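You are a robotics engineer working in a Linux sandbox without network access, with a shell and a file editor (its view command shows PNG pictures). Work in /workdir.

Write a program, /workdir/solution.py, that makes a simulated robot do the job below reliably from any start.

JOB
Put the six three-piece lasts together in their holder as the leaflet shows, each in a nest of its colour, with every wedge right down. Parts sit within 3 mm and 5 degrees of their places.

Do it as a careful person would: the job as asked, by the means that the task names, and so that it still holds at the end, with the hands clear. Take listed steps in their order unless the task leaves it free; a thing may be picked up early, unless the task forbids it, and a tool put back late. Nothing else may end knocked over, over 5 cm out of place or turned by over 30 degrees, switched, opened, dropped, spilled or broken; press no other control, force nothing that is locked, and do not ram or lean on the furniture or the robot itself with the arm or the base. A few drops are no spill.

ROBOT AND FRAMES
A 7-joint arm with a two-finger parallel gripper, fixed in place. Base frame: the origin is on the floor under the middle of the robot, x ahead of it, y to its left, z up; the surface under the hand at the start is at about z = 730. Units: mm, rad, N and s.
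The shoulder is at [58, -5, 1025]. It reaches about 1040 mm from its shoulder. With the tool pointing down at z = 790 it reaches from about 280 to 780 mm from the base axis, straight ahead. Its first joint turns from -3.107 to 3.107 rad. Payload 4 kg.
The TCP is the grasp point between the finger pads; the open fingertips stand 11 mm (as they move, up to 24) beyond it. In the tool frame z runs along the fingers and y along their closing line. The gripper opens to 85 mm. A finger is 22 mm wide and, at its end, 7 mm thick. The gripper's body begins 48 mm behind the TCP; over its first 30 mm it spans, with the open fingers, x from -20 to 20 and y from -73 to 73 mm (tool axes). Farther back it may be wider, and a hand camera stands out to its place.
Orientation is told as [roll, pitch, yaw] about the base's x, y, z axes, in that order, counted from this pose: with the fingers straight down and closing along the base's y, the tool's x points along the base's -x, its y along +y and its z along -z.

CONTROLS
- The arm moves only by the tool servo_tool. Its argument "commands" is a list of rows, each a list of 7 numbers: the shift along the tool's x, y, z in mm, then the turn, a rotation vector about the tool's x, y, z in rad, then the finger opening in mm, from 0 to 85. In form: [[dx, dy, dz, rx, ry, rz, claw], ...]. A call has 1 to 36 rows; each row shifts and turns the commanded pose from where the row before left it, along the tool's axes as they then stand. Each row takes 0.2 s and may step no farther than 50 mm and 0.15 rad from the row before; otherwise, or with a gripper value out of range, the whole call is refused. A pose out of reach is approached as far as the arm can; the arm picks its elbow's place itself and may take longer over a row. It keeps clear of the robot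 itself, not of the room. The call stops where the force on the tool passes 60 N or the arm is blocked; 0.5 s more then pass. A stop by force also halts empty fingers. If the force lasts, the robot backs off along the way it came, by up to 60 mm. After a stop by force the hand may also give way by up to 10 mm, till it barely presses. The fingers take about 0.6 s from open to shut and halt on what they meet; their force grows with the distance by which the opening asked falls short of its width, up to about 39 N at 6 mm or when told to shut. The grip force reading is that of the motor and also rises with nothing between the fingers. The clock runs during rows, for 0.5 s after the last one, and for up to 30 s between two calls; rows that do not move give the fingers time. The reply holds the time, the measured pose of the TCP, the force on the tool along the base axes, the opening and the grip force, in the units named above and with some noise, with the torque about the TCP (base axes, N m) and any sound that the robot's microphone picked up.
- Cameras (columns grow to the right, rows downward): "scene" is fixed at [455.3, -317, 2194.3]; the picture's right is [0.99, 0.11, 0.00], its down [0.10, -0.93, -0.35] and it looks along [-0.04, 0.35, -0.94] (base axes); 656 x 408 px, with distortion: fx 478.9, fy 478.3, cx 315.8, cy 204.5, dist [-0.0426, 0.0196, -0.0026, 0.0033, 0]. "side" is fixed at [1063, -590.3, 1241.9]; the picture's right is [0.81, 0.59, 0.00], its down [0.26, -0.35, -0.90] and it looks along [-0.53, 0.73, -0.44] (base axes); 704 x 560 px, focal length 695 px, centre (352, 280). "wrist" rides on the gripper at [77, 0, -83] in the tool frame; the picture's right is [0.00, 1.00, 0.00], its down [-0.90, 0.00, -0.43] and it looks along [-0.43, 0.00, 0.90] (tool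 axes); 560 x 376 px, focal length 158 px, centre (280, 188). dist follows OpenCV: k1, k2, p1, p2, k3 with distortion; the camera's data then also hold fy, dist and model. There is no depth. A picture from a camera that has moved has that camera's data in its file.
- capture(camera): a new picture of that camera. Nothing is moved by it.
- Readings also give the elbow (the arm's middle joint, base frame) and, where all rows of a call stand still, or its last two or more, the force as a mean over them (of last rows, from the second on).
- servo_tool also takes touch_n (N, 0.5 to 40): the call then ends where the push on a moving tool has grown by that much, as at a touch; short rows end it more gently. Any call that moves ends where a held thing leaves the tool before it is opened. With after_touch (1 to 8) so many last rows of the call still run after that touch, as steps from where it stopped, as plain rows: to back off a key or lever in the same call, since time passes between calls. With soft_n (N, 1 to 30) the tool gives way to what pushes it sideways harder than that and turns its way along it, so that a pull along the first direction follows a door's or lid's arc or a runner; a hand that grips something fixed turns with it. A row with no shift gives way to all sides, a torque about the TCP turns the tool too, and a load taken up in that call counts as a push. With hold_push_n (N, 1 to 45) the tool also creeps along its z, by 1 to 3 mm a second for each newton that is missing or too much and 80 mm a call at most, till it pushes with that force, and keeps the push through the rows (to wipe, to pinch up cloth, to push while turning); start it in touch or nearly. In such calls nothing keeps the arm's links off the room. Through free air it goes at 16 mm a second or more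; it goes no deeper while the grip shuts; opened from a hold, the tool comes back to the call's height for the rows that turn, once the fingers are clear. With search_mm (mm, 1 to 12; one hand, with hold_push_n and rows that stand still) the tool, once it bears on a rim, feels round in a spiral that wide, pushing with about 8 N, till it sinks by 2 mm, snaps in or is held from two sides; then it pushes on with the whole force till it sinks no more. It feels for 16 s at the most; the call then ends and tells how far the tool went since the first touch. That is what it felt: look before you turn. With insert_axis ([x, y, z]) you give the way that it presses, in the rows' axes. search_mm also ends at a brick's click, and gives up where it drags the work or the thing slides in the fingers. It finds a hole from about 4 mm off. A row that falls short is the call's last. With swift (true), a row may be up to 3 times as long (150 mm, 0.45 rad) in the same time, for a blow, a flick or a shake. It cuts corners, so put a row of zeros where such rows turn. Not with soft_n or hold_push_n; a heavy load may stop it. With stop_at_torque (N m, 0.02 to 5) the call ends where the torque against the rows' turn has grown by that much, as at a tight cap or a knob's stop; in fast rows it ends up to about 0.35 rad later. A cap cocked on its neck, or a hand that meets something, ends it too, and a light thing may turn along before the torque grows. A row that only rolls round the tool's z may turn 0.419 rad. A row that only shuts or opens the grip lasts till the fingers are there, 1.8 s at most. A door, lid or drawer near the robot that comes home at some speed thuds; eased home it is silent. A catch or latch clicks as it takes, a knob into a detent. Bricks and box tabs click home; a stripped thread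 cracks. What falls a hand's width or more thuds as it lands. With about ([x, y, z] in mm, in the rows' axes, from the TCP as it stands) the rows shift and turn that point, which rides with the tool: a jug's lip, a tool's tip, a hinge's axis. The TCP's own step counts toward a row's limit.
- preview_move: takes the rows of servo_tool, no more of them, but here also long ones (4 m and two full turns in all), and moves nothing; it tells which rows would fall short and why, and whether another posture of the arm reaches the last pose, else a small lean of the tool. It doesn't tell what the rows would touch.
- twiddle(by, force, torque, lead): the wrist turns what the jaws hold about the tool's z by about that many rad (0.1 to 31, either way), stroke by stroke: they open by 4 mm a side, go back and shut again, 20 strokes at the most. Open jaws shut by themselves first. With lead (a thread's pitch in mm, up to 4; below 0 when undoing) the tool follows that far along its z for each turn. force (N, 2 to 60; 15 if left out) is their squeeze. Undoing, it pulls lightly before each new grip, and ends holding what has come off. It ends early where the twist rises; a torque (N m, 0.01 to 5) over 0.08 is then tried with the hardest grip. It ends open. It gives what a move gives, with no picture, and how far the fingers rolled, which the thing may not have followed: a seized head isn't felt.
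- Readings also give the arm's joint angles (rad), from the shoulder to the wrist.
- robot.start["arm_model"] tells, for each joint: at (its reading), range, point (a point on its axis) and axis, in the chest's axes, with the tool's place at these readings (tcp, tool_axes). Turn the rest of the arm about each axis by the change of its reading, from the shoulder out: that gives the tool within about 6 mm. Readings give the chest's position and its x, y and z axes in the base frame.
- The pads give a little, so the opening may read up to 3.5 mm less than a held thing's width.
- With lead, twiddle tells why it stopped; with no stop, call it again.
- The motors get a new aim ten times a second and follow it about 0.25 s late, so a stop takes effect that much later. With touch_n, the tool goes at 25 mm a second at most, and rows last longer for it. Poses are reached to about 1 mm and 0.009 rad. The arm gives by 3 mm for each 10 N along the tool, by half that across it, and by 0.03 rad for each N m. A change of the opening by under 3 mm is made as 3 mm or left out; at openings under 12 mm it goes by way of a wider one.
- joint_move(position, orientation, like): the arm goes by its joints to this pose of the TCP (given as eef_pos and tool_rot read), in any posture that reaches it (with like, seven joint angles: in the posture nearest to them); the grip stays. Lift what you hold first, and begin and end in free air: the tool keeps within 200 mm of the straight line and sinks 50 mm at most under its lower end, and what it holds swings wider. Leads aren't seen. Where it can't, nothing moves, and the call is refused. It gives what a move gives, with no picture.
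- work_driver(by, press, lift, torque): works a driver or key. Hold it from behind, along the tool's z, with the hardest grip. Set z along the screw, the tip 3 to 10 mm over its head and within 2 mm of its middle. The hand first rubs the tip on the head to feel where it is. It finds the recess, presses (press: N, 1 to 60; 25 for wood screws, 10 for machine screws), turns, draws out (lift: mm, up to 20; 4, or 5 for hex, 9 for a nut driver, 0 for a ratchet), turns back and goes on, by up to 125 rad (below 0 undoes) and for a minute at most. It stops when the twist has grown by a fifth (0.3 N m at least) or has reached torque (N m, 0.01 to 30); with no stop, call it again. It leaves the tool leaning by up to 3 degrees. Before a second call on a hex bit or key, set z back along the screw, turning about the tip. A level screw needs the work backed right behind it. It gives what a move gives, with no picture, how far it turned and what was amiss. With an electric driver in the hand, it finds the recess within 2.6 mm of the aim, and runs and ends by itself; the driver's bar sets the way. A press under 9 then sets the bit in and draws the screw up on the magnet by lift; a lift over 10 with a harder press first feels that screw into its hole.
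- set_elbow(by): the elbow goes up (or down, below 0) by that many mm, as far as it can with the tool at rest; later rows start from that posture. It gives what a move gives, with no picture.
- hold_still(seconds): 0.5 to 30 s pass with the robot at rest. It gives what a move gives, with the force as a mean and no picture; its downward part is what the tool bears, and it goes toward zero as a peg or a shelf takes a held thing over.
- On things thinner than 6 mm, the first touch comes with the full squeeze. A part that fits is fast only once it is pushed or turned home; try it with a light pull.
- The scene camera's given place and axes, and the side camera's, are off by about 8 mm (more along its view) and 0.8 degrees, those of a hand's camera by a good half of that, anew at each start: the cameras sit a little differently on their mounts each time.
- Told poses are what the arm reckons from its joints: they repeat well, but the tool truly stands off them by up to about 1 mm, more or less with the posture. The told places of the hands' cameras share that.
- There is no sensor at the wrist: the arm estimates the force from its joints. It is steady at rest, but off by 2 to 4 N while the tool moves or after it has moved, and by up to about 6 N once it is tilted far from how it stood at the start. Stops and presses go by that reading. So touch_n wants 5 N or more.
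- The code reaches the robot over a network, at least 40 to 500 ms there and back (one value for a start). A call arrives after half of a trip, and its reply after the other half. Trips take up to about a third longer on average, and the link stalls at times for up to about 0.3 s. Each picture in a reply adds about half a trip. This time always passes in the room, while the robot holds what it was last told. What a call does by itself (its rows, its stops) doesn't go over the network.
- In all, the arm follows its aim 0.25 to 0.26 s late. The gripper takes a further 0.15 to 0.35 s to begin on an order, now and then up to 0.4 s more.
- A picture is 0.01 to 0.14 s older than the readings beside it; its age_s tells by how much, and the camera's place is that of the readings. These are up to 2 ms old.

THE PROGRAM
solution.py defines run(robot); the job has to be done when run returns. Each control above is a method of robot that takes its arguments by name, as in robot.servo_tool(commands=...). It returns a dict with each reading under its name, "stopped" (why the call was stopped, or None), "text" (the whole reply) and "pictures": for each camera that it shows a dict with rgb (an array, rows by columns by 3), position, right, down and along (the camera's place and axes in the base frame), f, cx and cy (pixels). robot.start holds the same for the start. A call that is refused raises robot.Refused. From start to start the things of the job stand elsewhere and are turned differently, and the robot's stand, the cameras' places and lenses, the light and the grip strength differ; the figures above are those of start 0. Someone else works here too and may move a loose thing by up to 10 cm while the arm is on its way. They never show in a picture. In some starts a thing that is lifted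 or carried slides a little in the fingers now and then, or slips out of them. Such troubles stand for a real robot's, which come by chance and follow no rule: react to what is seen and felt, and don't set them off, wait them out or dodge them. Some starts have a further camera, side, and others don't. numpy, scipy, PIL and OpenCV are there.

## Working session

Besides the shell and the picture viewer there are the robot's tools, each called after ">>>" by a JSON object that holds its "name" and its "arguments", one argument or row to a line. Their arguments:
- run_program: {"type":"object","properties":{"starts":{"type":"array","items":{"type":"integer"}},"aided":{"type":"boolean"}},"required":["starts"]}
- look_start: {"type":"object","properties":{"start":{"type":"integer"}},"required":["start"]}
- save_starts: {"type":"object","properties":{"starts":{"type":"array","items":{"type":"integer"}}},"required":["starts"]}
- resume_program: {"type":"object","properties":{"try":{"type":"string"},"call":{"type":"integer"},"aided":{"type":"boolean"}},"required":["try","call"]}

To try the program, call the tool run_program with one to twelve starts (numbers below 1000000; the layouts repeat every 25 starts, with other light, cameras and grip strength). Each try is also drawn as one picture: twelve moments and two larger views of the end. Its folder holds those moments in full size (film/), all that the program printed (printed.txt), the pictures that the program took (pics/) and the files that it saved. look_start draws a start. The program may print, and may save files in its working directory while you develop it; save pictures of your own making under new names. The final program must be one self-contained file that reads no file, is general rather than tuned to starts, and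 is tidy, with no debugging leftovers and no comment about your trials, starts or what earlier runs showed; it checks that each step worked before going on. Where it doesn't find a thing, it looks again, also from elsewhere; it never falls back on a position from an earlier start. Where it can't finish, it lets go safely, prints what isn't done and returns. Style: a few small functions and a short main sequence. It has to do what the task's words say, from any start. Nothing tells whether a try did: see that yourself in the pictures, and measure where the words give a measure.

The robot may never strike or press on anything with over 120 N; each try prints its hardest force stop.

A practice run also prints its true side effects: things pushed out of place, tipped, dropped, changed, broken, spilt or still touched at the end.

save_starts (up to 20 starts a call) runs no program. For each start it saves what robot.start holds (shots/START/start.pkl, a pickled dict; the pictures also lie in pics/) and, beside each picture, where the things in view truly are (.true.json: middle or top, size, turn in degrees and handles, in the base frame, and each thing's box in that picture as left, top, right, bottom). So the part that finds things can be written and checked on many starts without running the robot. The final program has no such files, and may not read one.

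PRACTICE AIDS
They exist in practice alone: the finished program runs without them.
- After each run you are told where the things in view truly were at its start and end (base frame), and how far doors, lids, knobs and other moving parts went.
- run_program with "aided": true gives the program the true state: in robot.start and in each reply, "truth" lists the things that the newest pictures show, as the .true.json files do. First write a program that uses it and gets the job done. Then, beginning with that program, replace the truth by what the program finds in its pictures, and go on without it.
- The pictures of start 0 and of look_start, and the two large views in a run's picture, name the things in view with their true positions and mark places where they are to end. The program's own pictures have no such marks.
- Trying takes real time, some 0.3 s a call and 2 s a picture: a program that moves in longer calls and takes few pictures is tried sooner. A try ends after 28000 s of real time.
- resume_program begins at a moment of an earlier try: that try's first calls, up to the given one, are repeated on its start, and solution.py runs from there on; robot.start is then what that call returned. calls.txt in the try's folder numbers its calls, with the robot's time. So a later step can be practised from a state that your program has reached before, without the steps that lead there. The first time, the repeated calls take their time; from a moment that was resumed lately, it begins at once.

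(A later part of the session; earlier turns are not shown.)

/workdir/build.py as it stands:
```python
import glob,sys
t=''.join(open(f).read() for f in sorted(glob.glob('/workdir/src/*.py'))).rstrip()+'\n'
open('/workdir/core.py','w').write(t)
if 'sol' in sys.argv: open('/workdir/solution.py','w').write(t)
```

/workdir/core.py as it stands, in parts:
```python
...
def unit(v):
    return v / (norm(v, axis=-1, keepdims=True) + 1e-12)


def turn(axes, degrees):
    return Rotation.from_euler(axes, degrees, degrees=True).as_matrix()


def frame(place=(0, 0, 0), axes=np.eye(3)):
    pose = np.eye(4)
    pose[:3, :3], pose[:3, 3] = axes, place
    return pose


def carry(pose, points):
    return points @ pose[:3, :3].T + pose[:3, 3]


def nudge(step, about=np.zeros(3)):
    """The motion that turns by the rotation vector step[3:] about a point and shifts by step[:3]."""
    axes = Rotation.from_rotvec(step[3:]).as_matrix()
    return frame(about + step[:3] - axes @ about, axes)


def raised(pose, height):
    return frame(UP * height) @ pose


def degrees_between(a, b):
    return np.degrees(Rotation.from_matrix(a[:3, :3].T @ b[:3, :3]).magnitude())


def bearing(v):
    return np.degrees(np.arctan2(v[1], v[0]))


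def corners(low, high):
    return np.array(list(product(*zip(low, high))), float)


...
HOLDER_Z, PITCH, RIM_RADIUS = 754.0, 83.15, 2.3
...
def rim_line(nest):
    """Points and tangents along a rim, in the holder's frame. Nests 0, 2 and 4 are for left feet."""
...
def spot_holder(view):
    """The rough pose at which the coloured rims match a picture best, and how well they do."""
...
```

View /workdir/v/a.png

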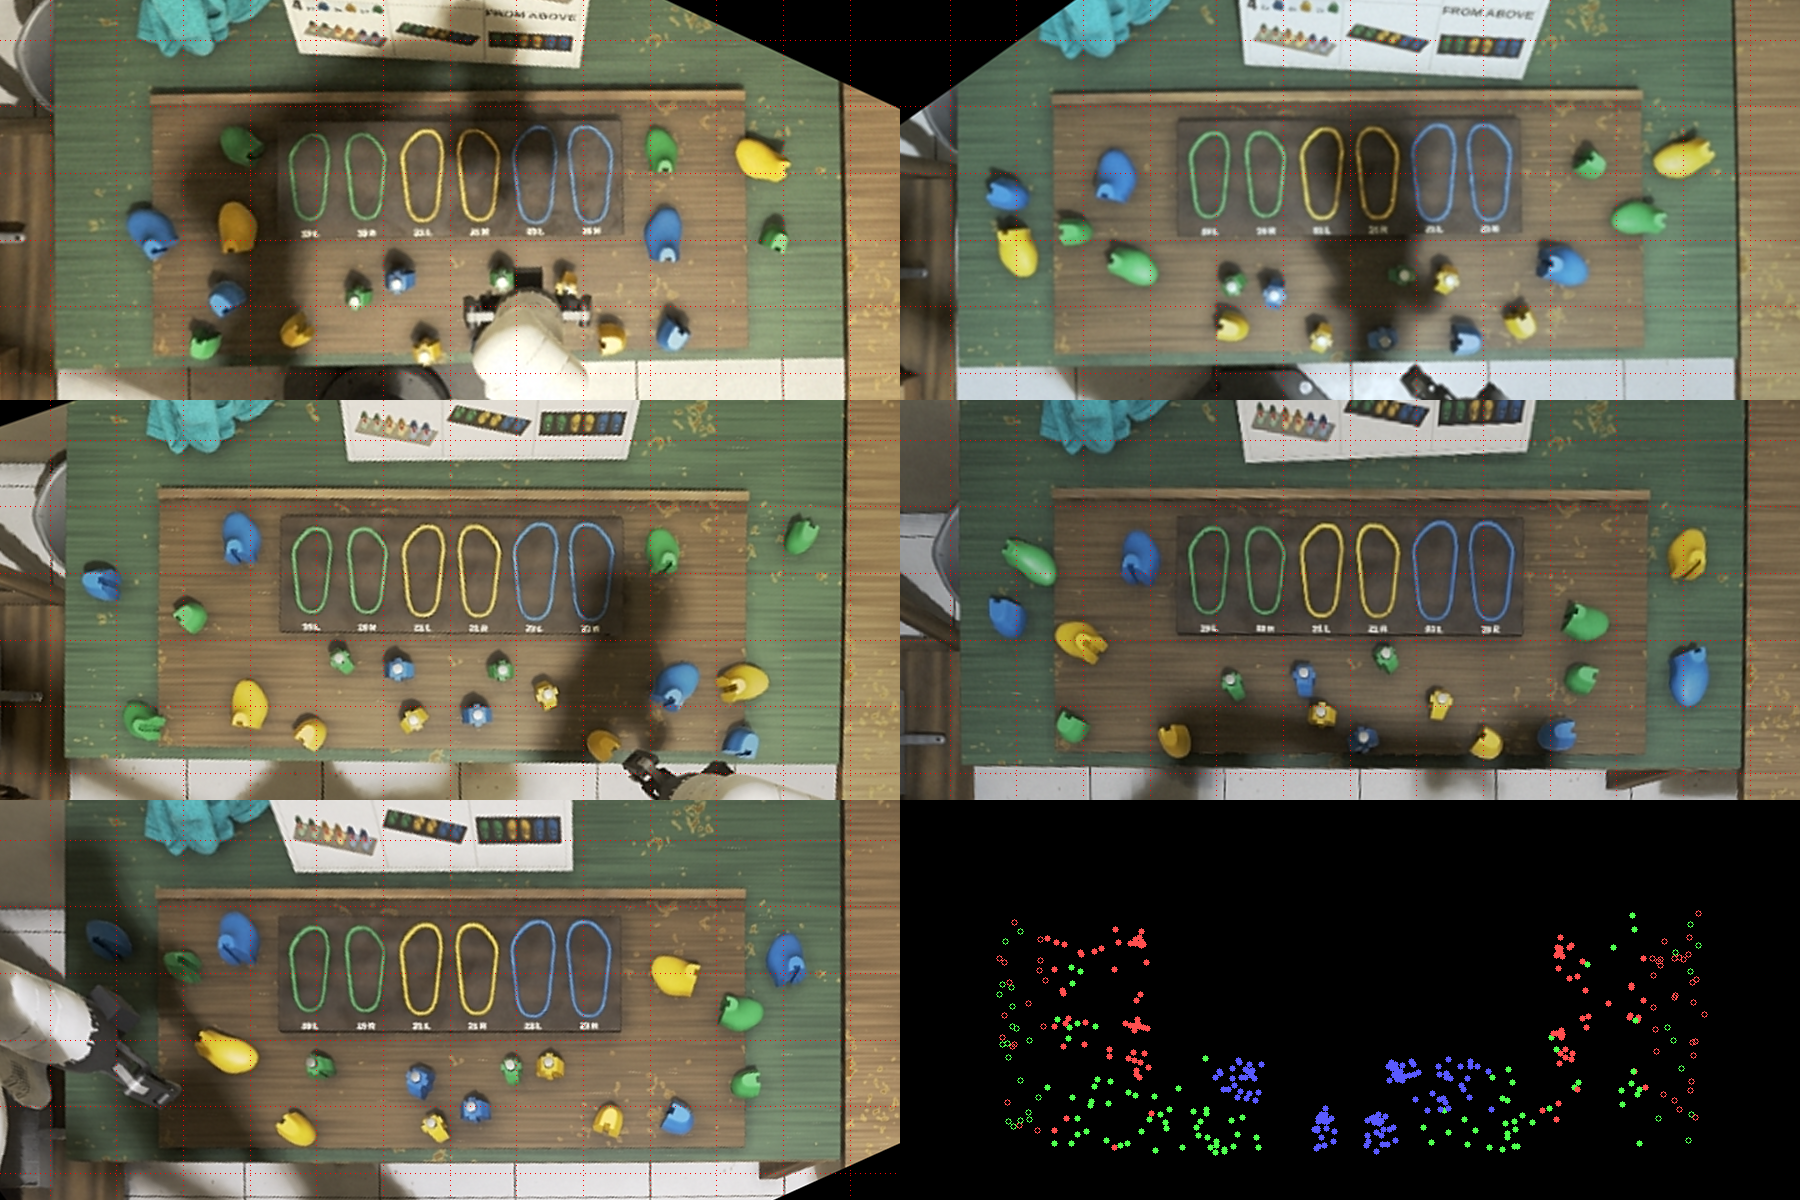

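```bash
cd /workdir
cat > src/30_view.py <<'E'

# ---------------------------------------------------------------- pictures

TINTS = np.array([(-0.7, 1, -0.3), (0.3, 0.7, -1), (-0.7, -0.3, 1)], "f4")  # of the log colours


class View:
    """A picture with the pose of its camera (x right, y down, z ahead)."""

    def __init__(self, picture, mount=np.eye(4)):
        axes = np.stack([picture["right"], picture["down"], picture["along"]], 1)
        self.told = frame(picture["position"], Rotation.from_matrix(axes).as_matrix())
        self.camera = self.told @ mount
        self.rgb = np.asarray(picture["rgb"], "f4")
        self.f, self.middle = picture["f"], np.array([picture["cx"], picture["cy"]]) - 0.5
        self.tints = np.log(self.rgb + 10) @ TINTS.T
        self.tool, self.claw = None, None

    def pixels(self, local):
        return local[..., :2] / np.maximum(local[..., 2:], 1) * self.f + self.middle

    def project(self, points):
        return self.pixels(carry(inv(self.camera), points))

    def cover(self, solids, margin=0):
        """A mask of the convex solids, each given by its points."""
        mask = np.zeros(self.rgb.shape[:2], "u1")
        for points in solids:
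            local = carry(inv(self.camera), points)
            local = local[local[:, 2] > 8]
            if len(local) > 2:
                cv2.fillConvexPoly(mask, cv2.convexHull(np.round(self.pixels(local)).astype("i4")), 1)
        return cv2.dilate(mask, np.ones((2 * margin + 1,) * 2, "u1")) > 0

    def hand_mask(self, pads=True):
        boxes = hand_boxes(self.claw)[0 if pads else 2:5]
        return self.cover([carry(self.tool, corners(np.maximum(low, [-99, -99, -80]), high)) for low, high in boxes], 2)

    def slopes(self, local, normals):
        """How far image points move along their normals for each mm that they move in the camera's frame."""
        return np.c_[normals, -(normals * local[:, :2]).sum(1) / local[:, 2]] * self.f / local[:, 2:]


def look_up(image, pixels, outside=0):
    i, j = np.moveaxis(np.round(pixels).astype(int), -1, 0)
    inside = (i > 2) & (j > 2) & (i < image.shape[1] - 3) & (j < image.shape[0] - 3)
    return np.where(inside, image[j * inside, i * inside], outside)


def profiles(image, pixels, normals, steps):
    """The image's values across an edge: one row for each pixel, one column for each step."""
    across = pixels[:, None] + normals[:, None] * steps[..., None]
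    along = (normals[:, ::-1] * [1, -1])[:, None]
    return sum(cv2.remap(image, (across + side * along).astype("f4"), None, cv2.INTER_LINEAR,
                         borderMode=cv2.BORDER_REPLICATE) for side in (-0.8, 0, 0.8)) / 3


def solve(rows, misses):
    rows, misses = np.vstack(rows), np.concatenate(misses)
    return np.linalg.solve(rows.T @ rows, rows.T @ misses)


def rim_misses(view, holder, nest, reach, hidden):
    """Points of a rim in the camera's frame, their slopes, and how far (px) the rim is seen from each."""
    line, tangents = rim_line(nest)
    local, ahead = (carry(inv(view.camera) @ holder, p) for p in (line, line + tangents))
    pixels = view.pixels(local)
    steep = unit(local) @ view.camera[2, :3] < -0.6
    keep = steep & (local[:, 2] > 30) & ~look_up(hidden, pixels, True)
    if not keep.any():
        return np.zeros((0, 3)), np.zeros((0, 3)), np.zeros(0)
    local, pixels = local[keep], pixels[keep]
    normals = unit(view.pixels(ahead[keep]) - pixels)[:, ::-1] * [1, -1]
    slopes = view.slopes(local, normals)
    width = (RIM_RADIUS * norm(slopes, axis=1) + 1.5)[:, None]
    image = np.ascontiguousarray(view.tints[..., nest // 2])
    steps = np.linspace(-1, 1, 21) * reach * norm(slopes, axis=1)[:, None]
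    left, middle, right = (profiles(image, pixels, normals, steps + k * width) for k in (-1, 0, 1))
    ridge = middle - np.maximum(left, right)
    peak = np.take_along_axis(steps, ridge.argmax(1)[:, None], 1)
    steps = peak + np.linspace(-1.2, 1.2, 21) * width
    tint = profiles(image, pixels, normals, steps)
    floor = np.maximum(tint[:, :10].min(1), tint[:, 11:].min(1))[:, None]
    mass = np.clip((tint - floor) / (tint.max(1)[:, None] - floor + 1e-6) * 2.5 - 0.6, 0, 1) + 1e-9
    seen = ridge.max(1) > 0.12
    return local[seen], slopes[seen], ((mass * steps).sum(1) / mass.sum(1))[seen]


def calibrate(views, holder):
    """Fits the holder's pose and the hand camera's true mount to the rims seen in several views."""
    mount, hidden = np.zeros(6), [view.hand_mask() for view in views]
    trust = np.diag([0.5, 0.5, 0.3, 200, 200, 200])
    for reach in (14, 10, 6, 3, 2, 1.5, 1.5):
        rows = [np.c_[trust, np.zeros((6, 4))], np.eye(10)[8:9] * 4]
        misses = [-trust @ mount, [4 * (HOLDER_Z - holder[2, 3])]]
        for (view, mask), nest in product(zip(views, hidden), range(6)):
            local, slopes, miss = rim_misses(view, holder, nest, reach, mask)
            pull = slopes @ view.camera[:3, :3].T
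            lever = carry(view.camera, local) - holder[:3, 3]
            weight = 0.5 / np.sqrt(1 + (miss / (0.25 * reach)) ** 2)
            rows.append(np.c_[-slopes, -np.cross(local, slopes), pull, np.cross(lever, pull)[:, 2]] * weight[:, None])
            misses.append(miss * weight)
        step = solve(rows, misses)
        mount += step[:6]
        holder = nudge(np.r_[step[6:9], 0, 0, step[9]], holder[:3, 3]) @ holder
        for view in views:
            view.camera = view.told @ nudge(mount)
    return holder, nudge(mount), np.mean(np.abs(np.concatenate(misses[2:])) < 0.25), len(np.concatenate(misses))

E
cat > src/40_arm.py <<'E'

# ---------------------------------------------------------------- the arm

DOWN = np.diag([-1.0, 1.0, -1.0])
SHOULDER, UPPER_ARM, FOREARM, HAND = np.array([60.0, 0.0, 1025.0]), 421.0, 314.0, 310.0
STRETCH, OPEN = 722.0, 85.0
CLEAR_Z = HOLDER_Z + 88  # nothing on the bench stands higher


def fingertip(claw):
    """How far the fingertips stand beyond the TCP."""
    return 11 + 53 * (np.sqrt(1 - ((claw / 2 - 4.9) / 57.15) ** 2) - 0.753)


def hand_boxes(claw):
    """Low and high corners in the tool's frame: two pads, two knuckles, palm, body and cameras."""
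    tip, half = fingertip(claw), claw / 2
    return np.array([
        [(-11, half, tip - 40), (11, half + 8, tip)], [(-11, -half - 8, tip - 40), (11, -half, tip)],
        [(-20, half, -100), (20, half + 31, tip - 38)], [(-20, -half - 31, -100), (20, -half, tip - 38)],
        [(-20, -half, -100), (20, half, -46)], [(-55, -38, -310), (38, 38, -85)],
        [(38, -22, -125), (98, 22, -85)], [(38, -46, -172), (78, 46, -140)]], float)


def wrist(tool):
    return tool[..., :3, 3] - HAND * tool[..., :3, 2] - SHOULDER


def posture(tool):
    """The joint angles at which the arm holds the tool so, with its elbow up."""
    x, y, z = wrist(tool)
    q1 = np.arctan2(y, x)
    q4 = np.arccos(np.clip((x * x + y * y + z * z - UPPER_ARM ** 2 - FOREARM ** 2) / (2 * UPPER_ARM * FOREARM), -1, 1))
    q2 = np.arctan2(np.hypot(x, y), z) - np.arctan2(FOREARM * np.sin(q4), UPPER_ARM + FOREARM * np.cos(q4))
    rest = Rotation.from_euler("ZY", [q1, q2 + q4]).as_matrix().T @ tool[:3, :3]
    q5, q6 = -np.arctan2(rest[1, 2], rest[0, 2]), np.arccos(np.clip(rest[2, 2], -1, 1))
    return np.array([q1, q2, 0, q4, q5, q6, np.arctan2(rest[2, 1], rest[2, 0])])


def reachable(tool):
    if not 290 < norm(wrist(tool)) < STRETCH or norm(wrist(tool)[:2]) < 190:
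        return False
    q = posture(tool)
    return abs(q[4]) < 1.9 and 0.2 < q[5] < 1.95 and abs(q[6]) < 2.95


def glide(start, goal, count, extra_turn=0.0):
    """Poses on the straight way to a goal; the tool leans and rolls about its axis evenly."""
    swing = np.cross(start[:3, 2], goal[:3, 2])
    swing = unit(swing) * np.arctan2(norm(swing), start[:3, 2] @ goal[:3, 2])
    left = (Rotation.from_rotvec(swing).as_matrix() @ start[:3, :3]).T @ goal[:3, :3]
    roll = bearing(left[:, 0]) + extra_turn
    return [frame(start[:3, 3] + share * (goal[:3, 3] - start[:3, 3]),
                  Rotation.from_rotvec(share * swing).as_matrix() @ start[:3, :3] @ turn("z", share * roll))
            for share in np.arange(1, count + 1) / count]


def viewpoint(target, distance, roll=0.0, lean=0.0):
    """A tool pose in reach from which the hand camera sees the target well clear of the fingers."""
    for more in range(0, 70, 5):
        axes = turn("z", bearing(target - SHOULDER)) @ turn("y", -lean - more) @ turn("z", 180 + roll) @ DOWN
        tool = frame(target - axes @ [70, 0, distance - 83], axes)
        tool = raised(tool, max(0, CLEAR_Z - lowest(tool, OPEN)))
        if reachable(tool):
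            return tool
    return None


def lowest(tool, claw, load=np.zeros((0, 3))):
    return carry(tool, np.vstack([corners(*box) for box in hand_boxes(claw)] + [load]))[:, 2].min()


class Arm:
    """Moves the robot, and keeps track of the pose that it was last told to take."""

    def __init__(self, robot):
        self.robot, self.claw, self.mount = robot, OPEN, np.eye(4)
        self.read(robot.start)
        self.aim = self.tool
        self.tool_in_camera = inv(View(robot.start["pictures"]["wrist"]).told) @ self.tool

    def read(self, reply):
        self.tool = frame(reply["eef_pos"], Rotation.from_euler("xyz", reply["tool_rot"]).as_matrix() @ DOWN)
        self.joints, self.width = np.array(reply["joint angles"]), reply["gripper_width"]
        self.force, self.stopped = np.array(reply["force"]), reply["stopped"]

    def look(self):
        view = View(self.robot.capture(camera="wrist")["pictures"]["wrist"], self.mount)
        view.tool, view.claw = view.told @ self.tool_in_camera, self.width
        return view

    def follow(self, poses, **options):
        """Runs through the poses, a row each; tells whether it came to the end without a stop."""
        for first in range(0, len(poses), 36):
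            rows = []
            for pose in poses[first:first + 36]:
                step = inv(self.aim) @ pose
                rows.append([*step[:3, 3], *Rotation.from_matrix(step[:3, :3]).as_rotvec(), self.claw])
                self.aim = pose
            self.read(self.robot.servo_tool(commands=np.array(rows).tolist(), **options))
            astray = norm(self.tool[:3, 3] - self.aim[:3, 3]) > 4 or degrees_between(self.tool, self.aim) > 2
            self.aim = self.tool if self.stopped or astray else glide(self.aim, self.tool, 4)[0]
            if self.stopped or astray:
                return False
        return True

    def line(self, start, goal, step=40.0, extra_turn=0.0):
        count = max(norm(goal[:3, 3] - start[:3, 3]) / step, degrees_between(start, goal) / 7,
                    (abs(extra_turn) - degrees_between(start, goal)) / 6.5, 1)
        return glide(start, goal, int(np.ceil(count)), extra_turn)

    def move(self, goal, step=40.0, **options):
        return self.follow(self.line(self.aim, goal, step), **options)

    def grip(self, claw):
        self.claw = float(np.clip(claw, 0, OPEN))
        self.follow([self.aim])

    def whole_turns(self, goal):
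        """The full turn to add to the shortest roll, where that would run into the last joint's end."""
        rolls = np.unwrap([self.joints[6]] + [posture(pose)[6] for pose in glide(self.aim, goal, 24)])
        return -360.0 * round((posture(goal)[6] - rolls[-1]) / (2 * np.pi))

    def travel(self, goal, load=np.zeros((0, 3))):
        """Goes up, over everything on the bench, and down to the goal."""
        def clear(pose):
            return raised(pose, max(0, CLEAR_Z - lowest(pose, self.width, load)))

        top, above = clear(self.aim), clear(goal)
        way = [clear(pose) for pose in self.line(top, above, 40, self.whole_turns(goal))]
        if top[2, 3] > self.aim[2, 3] + 1:
            way = self.line(self.aim, top) + [top] + way
        if above[2, 3] > goal[2, 3] + 1:
            way += [above] + self.line(above, goal, 25)
        return self.follow(way + [goal])

E
python3 build.py; cat > dev2.py <<'E'
from core import *
import pickle,time
class Rec:
    """wraps the robot, keeps the latest truth and logs calls"""
    def __init__(s,robot): s.r=robot; s.start=robot.start; s.Refused=robot.Refused; s.truth=robot.start.get('truth'); s.last=robot.start; s.pics=[]
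    def __getattr__(s,n):
        def f(**k):
            x=getattr(s.r,n)(**k)
            if 'truth' in x: s.truth=x['truth']
            if n=='capture': s.pics.append(dict(pic=x['pictures'][k['camera']],cam=k['camera'],truth=s.truth,width=s.last['gripper_width']))
            elif 'eef_pos' in x: s.last=x
            return x
        return f
np.set_printoptions(precision=2,suppress=True,linewidth=170)
E
cat > solution.py <<'E'
import sys; sys.path.insert(0,'/workdir')
from dev2 import *
def run(robot):
    robot=Rec(robot); arm=Arm(robot)
    holder=spot_holder(View(robot.start['pictures']['wrist']))[1]
    views=[]
    def see(u,v,d,roll,lean):
        g=viewpoint(carry(holder,np.array([u,v,0.])),d,roll,lean)
        if g is None: print('none',u,v); return
        ok=arm.travel(g); e=inv(g)@arm.tool
        print(ok,arm.stopped,(u,v,roll),'err',e[:3,3],round(degrees_between(g,arm.tool),2),'q',arm.joints,'canon',posture(g),robot.last['time'])
        views.append(arm.look())
    for a in ((0,0,280,0,0),(-130,0,190,100,0),(-130,0,200,0,35),(0,0,190,0,0),(130,0,200,0,35),(130,0,190,-100,0),(0,0,220,-150,0)): see(*a)
    t=time.process_time(); holder,arm.mount,q,n=calibrate(views,holder)
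    print('CAL',holder[:3,3],bearing(holder[:,0]),arm.mount[:3,3],Rotation.from_matrix(arm.mount[:3,:3]).as_rotvec(degrees=True),q,n,time.process_time()-t)
    for u,v in ((0,-200),(220,-200),(440,-200),(440,-20),(300,-20),(-300,-20),(-440,-20),(-440,-200),(-220,-200)): see(u,v,270,0,0)
    pickle.dump(dict(pics=robot.pics,holder=holder,mount=arm.mount,tic=arm.tool_in_camera),open('log.pkl','wb'))
E
```

```text
(no output)
```

>>> {"name": "run_program", "arguments": {
  "starts": [0],
  "aided": true
}}

```text
start 0: the program ran to its end; ended at 44 s after 28 calls; force stops 0; side effects: none; picture: runs/006_start0/film.png
truly, at the start (base frame, mm): left last toe middle [313.0, 614.0, 763.0], turned -156.0 degrees; last heel middle [804.0, -162.0, 765.0], turned -70.0 degrees; last wedge middle [578.0, 133.0, 772.0], turned 179.0 degrees; right last toe middle [882.0, -83.0, 765.0], turned 83.0 degrees; last heel middle [108.0, 477.0, 756.0], turned 75.0 degrees; last wedge middle [425.0, 282.0, 772.0], turned -99.0 degrees; left last toe middle [888.0, 66.0, 767.0], turned 168.0 degrees; last heel middle [315.0, 291.0, 767.0], turned 96.0 degrees; last wedge middle [411.0, 122.0, 774.0], turned -33.0 degrees; right last toe middle [247.0, 541.0, 766.0], turned -138.0 degrees; last heel middle [535.0, 6.0, 767.0], turned -17.0 degrees; last wedge middle [641.0, 35.0, 774.0], turned 120.0 degrees; left last toe middle [687.0, -78.0, 769.0], turned 74.0 degrees; last heel middle [260.0, 329.0, 769.0], turned -45.0 degrees; last wedge middle [490.0, 67.0, 776.0], turned 121.0 degrees; right last toe middle [432.0, 532.0, 769.0], turned -42.0 degrees
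truly, at the end (base frame, mm): left last toe middle [313.0, 614.0, 763.0], turned -156.0 degrees; last heel middle [804.0, -162.0, 765.0], turned -70.0 degrees; last wedge middle [578.0, 133.0, 772.0], turned 179.0 degrees; right last toe middle [882.0, -83.0, 765.0], turned 83.0 degrees; last heel middle [108.0, 477.0, 756.0], turned 75.0 degrees; last wedge middle [425.0, 282.0, 772.0], turned -99.0 degrees; left last toe middle [888.0, 66.0, 767.0], turned 168.0 degrees; last heel middle [315.0, 291.0, 767.0], turned 96.0 degrees; last wedge middle [411.0, 122.0, 774.0], turned -33.0 degrees; right last toe middle [247.0, 541.0, 766.0], turned -138.0 degrees; last heel middle [535.0, 6.0, 767.0], turned -17.0 degrees; last wedge middle [641.0, 35.0, 774.0], turned 120.0 degrees; left last toe middle [687.0, -78.0, 769.0], turned 74.0 degrees; last heel middle [260.0, 329.0, 769.0], turned -45.0 degrees; last wedge middle [490.0, 67.0, 776.0], turned 121.0 degrees; right last toe middle [432.0, 532.0, 769.0], turned -42.0 degrees
True None (0, 0, 0) err [ 0.7 -0.7  0.2] 0.33 q [ 0.33  0.68 -0.23  1.2   0.15  1.27 -0.11] canon [ 0.45  0.67  0.    1.21 -0.    1.26 -0.  ] 7.6
True None (-130, 0, 100) err [0.24 0.27 0.5 ] 0.22 q [ 0.27  0.98 -0.65  1.06  0.56  1.26  1.54] canon [0.54 0.88 0.   1.08 0.   1.18 1.86] 11.6
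none -130 0
True None (0, 0, 0) err [ 0.59  0.47 -0.9 ] 0.24 q [ 0.34  0.77 -0.2   1.33  0.16  1.05 -0.11] canon [ 0.45  0.76  0.    1.35  0.    1.04 -0.  ] 15.7
none 130 0
True None (130, 0, -100) err [0.41 0.74 0.  ] 0.19 q [ 0.41  1.16  0.24  0.49 -0.22  1.5  -1.78] canon [ 0.37  1.16  0.    0.48 -0.    1.5  -1.84] 19.8
True None (0, 0, -150) err [-0.31  0.52 -1.  ] 0.24 q [ 0.57  1.11  0.34  0.51 -0.3   1.55 -2.58] canon [ 0.5   1.11  0.    0.49 -0.    1.54 -2.67] 21.8
CAL [618.37 273.17 754.05] -44.874960779319714 [ 2.12 -1.12  9.35] [-0.    0.15 -0.09] 1.0 1421 0.22234107999999964
True None (0, -200, 0) err [ 0.21  0.7  -0.65] 0.12 q [ 0.1   0.28 -0.24  1.91  0.08  0.97 -0.08] canon [ 0.31  0.27  0.    1.92 -0.    0.96 -0.  ] 27.1
True None (220, -200, 0) err [ 0.48  0.09 -1.05] 0.37 q [-0.09  0.55 -0.08  1.45  0.05  1.14 -0.04] canon [-0.04  0.55  0.    1.46 -0.    1.13 -0.  ] 29.1
True None (440, -200, 0) err [ 0.79 -0.63 -1.45] 0.18 q [-0.24  1.06 -0.    0.44  0.    1.64  0.  ] canon [-0.24  1.06  0.    0.44 -0.    1.64 -0.  ] 31.3
True None (440, -20, 0) err [-0.11 -0.78 -0.38] 0.23 q [-0.07  0.98 -0.03  0.72  0.03  1.18 -0.01] canon [-0.06  0.98  0.    0.72  0.    1.17 -0.  ] 33.0
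True None (300, -20, 0) err [-0.34  0.23 -0.79] 0.37 q [ 0.04  0.91 -0.05  0.79  0.04  1.35 -0.02] canon [ 0.06  0.92  0.    0.78  0.    1.36 -0.  ] 34.4
True None (-300, -20, 0) err [-0.71 -0.41 -0.65] 0.19 q [ 0.76  0.58 -0.31  1.45  0.19  1.15 -0.15] canon [ 0.96  0.55  0.    1.45 -0.    1.14 -0.  ] 38.1
True None (-440, -20, 0) err [-0.74 -0.67 -1.35] 0.11 q [ 0.97  0.68 -0.39  1.28  0.26  1.23 -0.19] canon [ 1.18  0.64  0.    1.29 -0.    1.21 -0.  ] 39.8
True None (-440, -200, 0) err [-0.63 -0.06 -0.75] 0.17 q [ 0.95  0.35 -0.5   1.85  0.19  0.99 -0.2 ] canon [ 1.34  0.3   0.    1.87  0.    0.98 -0.  ] 41.8
True None (-220, -200, 0) err [-0.52  0.21 -0.35] 0.43 q [ 0.55  0.17 -0.31  2.05  0.06  0.92 -0.06] canon [ 0.83  0.16  0.    2.06 -0.    0.92 -0.  ] 43.8
```

```bash
cd /workdir && ls && wc -l src/*.py && cat build.py
```

```text
__pycache__
ba.py
build.py
core.py
crops.py
dev.py
dev2.py
fit_heel.py
fit_heel2.py
fit_rim.py
fit_toe.py
fit_toe2.py
fit_wedge.py
fitshape.py
geo.py
he0.npy
he0full.npy
heel.pkl
heel2.pkl
mont.py
o1.py
o2.py
o3.py
pics
rim.pkl
rough.pkl
runs
shots
solution.py
src
start0
stats.py
t_area.py
t_holder.py
toe.pkl
toe2.pkl
v
   67 src/00_head.py
   10 src/10_shapes.py
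   48 src/20_holder.py
  109 src/30_view.py
  136 src/40_arm.py
  370 total
import glob,sys
t=''.join(open(f).read() for f in sorted(glob.glob('/workdir/src/*.py'))).rstrip()+'\n'
open('/workdir/core.py','w').write(t)
if 'sol' in sys.argv: open('/workdir/solution.py','w').write(t)
```

```bash
cd /workdir && cat src/00_head.py src/10_shapes.py src/20_holder.py src/30_view.py
```

```text
"""Puts six three-piece lasts together in their holder: the toes, then the heels, then the wedges.

Poses are 4x4 matrices in the base frame, in mm. The three pieces of a last share one frame:
its origin lies on the sole under the wedge, y points to the toe and z up.
"""
from dataclasses import dataclass, field
from functools import lru_cache
from itertools import product

import cv2
import numpy as np
from numpy.linalg import inv, norm
from scipy import ndimage
from scipy.interpolate import CubicSpline
from scipy.spatial import ConvexHull, cKDTree
from scipy.spatial.transform import Rotation

GREEN, YELLOW, BLUE = range(3)
COLOURS = ("green", "yellow", "blue")
UP = np.array([0.0, 0.0, 1.0])


class Trouble(Exception):
    """A step did not work out."""


# ---------------------------------------------------------------- poses

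def unit(v):
    return v / (norm(v, axis=-1, keepdims=True) + 1e-12)


def turn(axes, degrees):
    return Rotation.from_euler(axes, degrees, degrees=True).as_matrix()


def frame(place=(0, 0, 0), axes=np.eye(3)):
    pose = np.eye(4)
    pose[:3, :3], pose[:3, 3] = axes, place
    return pose


def carry(pose, points):
    return points @ pose[:3, :3].T + pose[:3, 3]


def nudge(step, about=np.zeros(3)):
    """The motion that turns by the rotation vector step[3:] about a point and shifts by step[:3]."""
    axes = Rotation.from_rotvec(step[3:]).as_matrix()
    return frame(about + step[:3] - axes @ about, axes)


def raised(pose, height):
    return frame(UP * height) @ pose


def degrees_between(a, b):
    return np.degrees(Rotation.from_matrix(a[:3, :3].T @ b[:3, :3]).magnitude())


def bearing(v):
    return np.degrees(np.arctan2(v[1], v[0]))


def corners(low, high):
    return np.array(list(product(*zip(low, high))), float)


SIZES = (0.874, 0.932, 1.0)


def subdivide(counts):
    """Cuts segments into pieces: for each piece, its segment and where along it its middle lies."""
    which = np.repeat(np.arange(len(counts)), counts)
    first = np.repeat(np.cumsum(counts) - counts, counts)
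    return which, (np.arange(len(which)) - first + 0.5) / counts[which]


# ---------------------------------------------------------------- the holder
# Its frame lies in the middle of the plate's top, with x along the row and y toward the toes.

HOLDER_Z, PITCH, RIM_RADIUS = 754.0, 83.15, 2.3
RIM = np.array([  # the middle line of the largest right nest's rim
    (0, -70.8), (6.6, -70.5), (12.3, -67.3), (17.2, -62.4), (21.3, -53.8), (23.5, -42.8), (28.1, 0.5),
    (31.2, 31.8), (29, 37.3), (24.5, 46.3), (16.4, 56.9), (9.5, 63.5), (4.8, 67.1), (-1.2, 69),
    (-6.4, 69.6), (-12.1, 69.4), (-17.3, 67.8), (-22.1, 64.6), (-25.8, 59.6), (-28.7, 53), (-30.2, 45.4),
    (-31.3, 31.8), (-28.1, 0.5), (-23.5, -42.8), (-21.3, -53.8), (-17.2, -62.4), (-12.3, -67.3), (-6.6, -70.5)])


@lru_cache
def rim_line(nest):
    """Points and tangents along a rim, in the holder's frame. Nests 0, 2 and 4 are for left feet."""
    size = SIZES[nest // 2]
    outward = unit(np.roll(RIM, -1, 0) - np.roll(RIM, 1, 0))[:, ::-1] * [1, -1]
    line = (RIM * size + outward * 2.75 * (1 - size)) * [1 if nest % 2 else -1, 1]
    line = np.c_[line + [(nest - 2.5) * PITCH, 0], np.full(len(line), RIM_RADIUS)]
    steps = np.roll(line, -1, 0) - line
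    which, share = subdivide(np.maximum(1, norm(steps, axis=1) // 4).astype(int))
    return line[which] + steps[which] * share[:, None], unit(steps)[which]


def nest_pose(holder, nest):
    return holder @ frame(((nest - 2.5) * PITCH, -16.45 * SIZES[nest // 2], 0))


def spot_holder(view):
    """The rough pose at which the coloured rims match a picture best, and how well they do."""
    cell, low = 4.0, np.array([-400.0, -1100.0])
    x, y = np.meshgrid(np.arange(400) * cell + low[0], np.arange(550) * cell + low[1])
    pixels = view.project(np.dstack([x, y, np.full_like(x, HOLDER_Z)])).astype("f4")
    lines = cv2.morphologyEx(view.tints, cv2.MORPH_TOPHAT, np.ones((5, 5), "u1"))
    lines = cv2.remap(np.minimum(lines, 0.3), pixels, None, cv2.INTER_LINEAR)
    lines = cv2.GaussianBlur(lines, (0, 0), 1.0) - cv2.GaussianBlur(lines, (0, 0), 4.0)
    best = (0.0, None)
    for angle in range(0, 360, 3):
        stencil = np.zeros((135, 135, 3), "f4")
        for nest in range(6):
            i, j = np.round(rim_line(nest)[0] @ turn("z", angle)[:2].T / cell + 67).astype(int).T
            stencil[j, i, nest // 2] = 1
        match = cv2.matchTemplate(lines, stencil, cv2.TM_CCORR) / stencil.sum()
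        _, score, _, at = cv2.minMaxLoc(match)
        if score > best[0]:
            best = (score, frame((*(low + (np.array(at) + 67) * cell), HOLDER_Z), turn("z", angle)))
    return best


# ---------------------------------------------------------------- pictures

TINTS = np.array([(-0.7, 1, -0.3), (0.3, 0.7, -1), (-0.7, -0.3, 1)], "f4")  # of the log colours


class View:
    """A picture with the pose of its camera (x right, y down, z ahead)."""

    def __init__(self, picture, mount=np.eye(4)):
        axes = np.stack([picture["right"], picture["down"], picture["along"]], 1)
        self.told = frame(picture["position"], Rotation.from_matrix(axes).as_matrix())
        self.camera = self.told @ mount
        self.rgb = np.asarray(picture["rgb"], "f4")
        self.f, self.middle = picture["f"], np.array([picture["cx"], picture["cy"]]) - 0.5
        self.tints = np.log(self.rgb + 10) @ TINTS.T
        self.tool, self.claw = None, None

    def pixels(self, local):
        return local[..., :2] / np.maximum(local[..., 2:], 1) * self.f + self.middle

    def project(self, points):
        return self.pixels(carry(inv(self.camera), points))

    def cover(self, solids, margin=0):
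        """A mask of the convex solids, each given by its points."""
        mask = np.zeros(self.rgb.shape[:2], "u1")
        for points in solids:
            local = carry(inv(self.camera), points)
            local = local[local[:, 2] > 8]
            if len(local) > 2:
                cv2.fillConvexPoly(mask, cv2.convexHull(np.round(self.pixels(local)).astype("i4")), 1)
        return cv2.dilate(mask, np.ones((2 * margin + 1,) * 2, "u1")) > 0

    def hand_mask(self, pads=True):
        boxes = hand_boxes(self.claw)[0 if pads else 2:5]
        return self.cover([carry(self.tool, corners(np.maximum(low, [-99, -99, -80]), high)) for low, high in boxes], 2)

    def slopes(self, local, normals):
        """How far image points move along their normals for each mm that they move in the camera's frame."""
        return np.c_[normals, -(normals * local[:, :2]).sum(1) / local[:, 2]] * self.f / local[:, 2:]


def look_up(image, pixels, outside=0):
    i, j = np.moveaxis(np.round(pixels).astype(int), -1, 0)
    inside = (i > 2) & (j > 2) & (i < image.shape[1] - 3) & (j < image.shape[0] - 3)
    return np.where(inside, image[j * inside, i * inside], outside)


def profiles(image, pixels, normals, steps):
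    """The image's values across an edge: one row for each pixel, one column for each step."""
    across = pixels[:, None] + normals[:, None] * steps[..., None]
    along = (normals[:, ::-1] * [1, -1])[:, None]
    return sum(cv2.remap(image, (across + side * along).astype("f4"), None, cv2.INTER_LINEAR,
                         borderMode=cv2.BORDER_REPLICATE) for side in (-0.8, 0, 0.8)) / 3


def solve(rows, misses):
    rows, misses = np.vstack(rows), np.concatenate(misses)
    return np.linalg.solve(rows.T @ rows, rows.T @ misses)


def rim_misses(view, holder, nest, reach, hidden):
    """Points of a rim in the camera's frame, their slopes, and how far (px) the rim is seen from each."""
    line, tangents = rim_line(nest)
    local, ahead = (carry(inv(view.camera) @ holder, p) for p in (line, line + tangents))
    pixels = view.pixels(local)
    steep = unit(local) @ view.camera[2, :3] < -0.6
    keep = steep & (local[:, 2] > 30) & ~look_up(hidden, pixels, True)
    if not keep.any():
        return np.zeros((0, 3)), np.zeros((0, 3)), np.zeros(0)
    local, pixels = local[keep], pixels[keep]
    normals = unit(view.pixels(ahead[keep]) - pixels)[:, ::-1] * [1, -1]
    slopes = view.slopes(local, normals)
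    width = (RIM_RADIUS * norm(slopes, axis=1) + 1.5)[:, None]
    image = np.ascontiguousarray(view.tints[..., nest // 2])
    steps = np.linspace(-1, 1, 21) * reach * norm(slopes, axis=1)[:, None]
    left, middle, right = (profiles(image, pixels, normals, steps + k * width) for k in (-1, 0, 1))
    ridge = middle - np.maximum(left, right)
    peak = np.take_along_axis(steps, ridge.argmax(1)[:, None], 1)
    steps = peak + np.linspace(-1.2, 1.2, 21) * width
    tint = profiles(image, pixels, normals, steps)
    floor = np.maximum(tint[:, :10].min(1), tint[:, 11:].min(1))[:, None]
    mass = np.clip((tint - floor) / (tint.max(1)[:, None] - floor + 1e-6) * 2.5 - 0.6, 0, 1) + 1e-9
    seen = ridge.max(1) > 0.12
    return local[seen], slopes[seen], ((mass * steps).sum(1) / mass.sum(1))[seen]


def calibrate(views, holder):
    """Fits the holder's pose and the hand camera's true mount to the rims seen in several views."""
    mount, hidden = np.zeros(6), [view.hand_mask() for view in views]
    trust = np.diag([0.5, 0.5, 0.3, 200, 200, 200])
    for reach in (14, 10, 6, 3, 2, 1.5, 1.5):
        rows = [np.c_[trust, np.zeros((6, 4))], np.eye(10)[8:9] * 4]
        misses = [-trust @ mount, [4 * (HOLDER_Z - holder[2, 3])]]
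        for (view, mask), nest in product(zip(views, hidden), range(6)):
            local, slopes, miss = rim_misses(view, holder, nest, reach, mask)
            pull = slopes @ view.camera[:3, :3].T
            lever = carry(view.camera, local) - holder[:3, 3]
            weight = 0.5 / np.sqrt(1 + (miss / (0.25 * reach)) ** 2)
            rows.append(np.c_[-slopes, -np.cross(local, slopes), pull, np.cross(lever, pull)[:, 2]] * weight[:, None])
            misses.append(miss * weight)
        step = solve(rows, misses)
        mount += step[:6]
        holder = nudge(np.r_[step[6:9], 0, 0, step[9]], holder[:3, 3]) @ holder
        for view in views:
            view.camera = view.told @ nudge(mount)
    return holder, nudge(mount), np.mean(np.abs(np.concatenate(misses[2:])) < 0.25), len(np.concatenate(misses))
```

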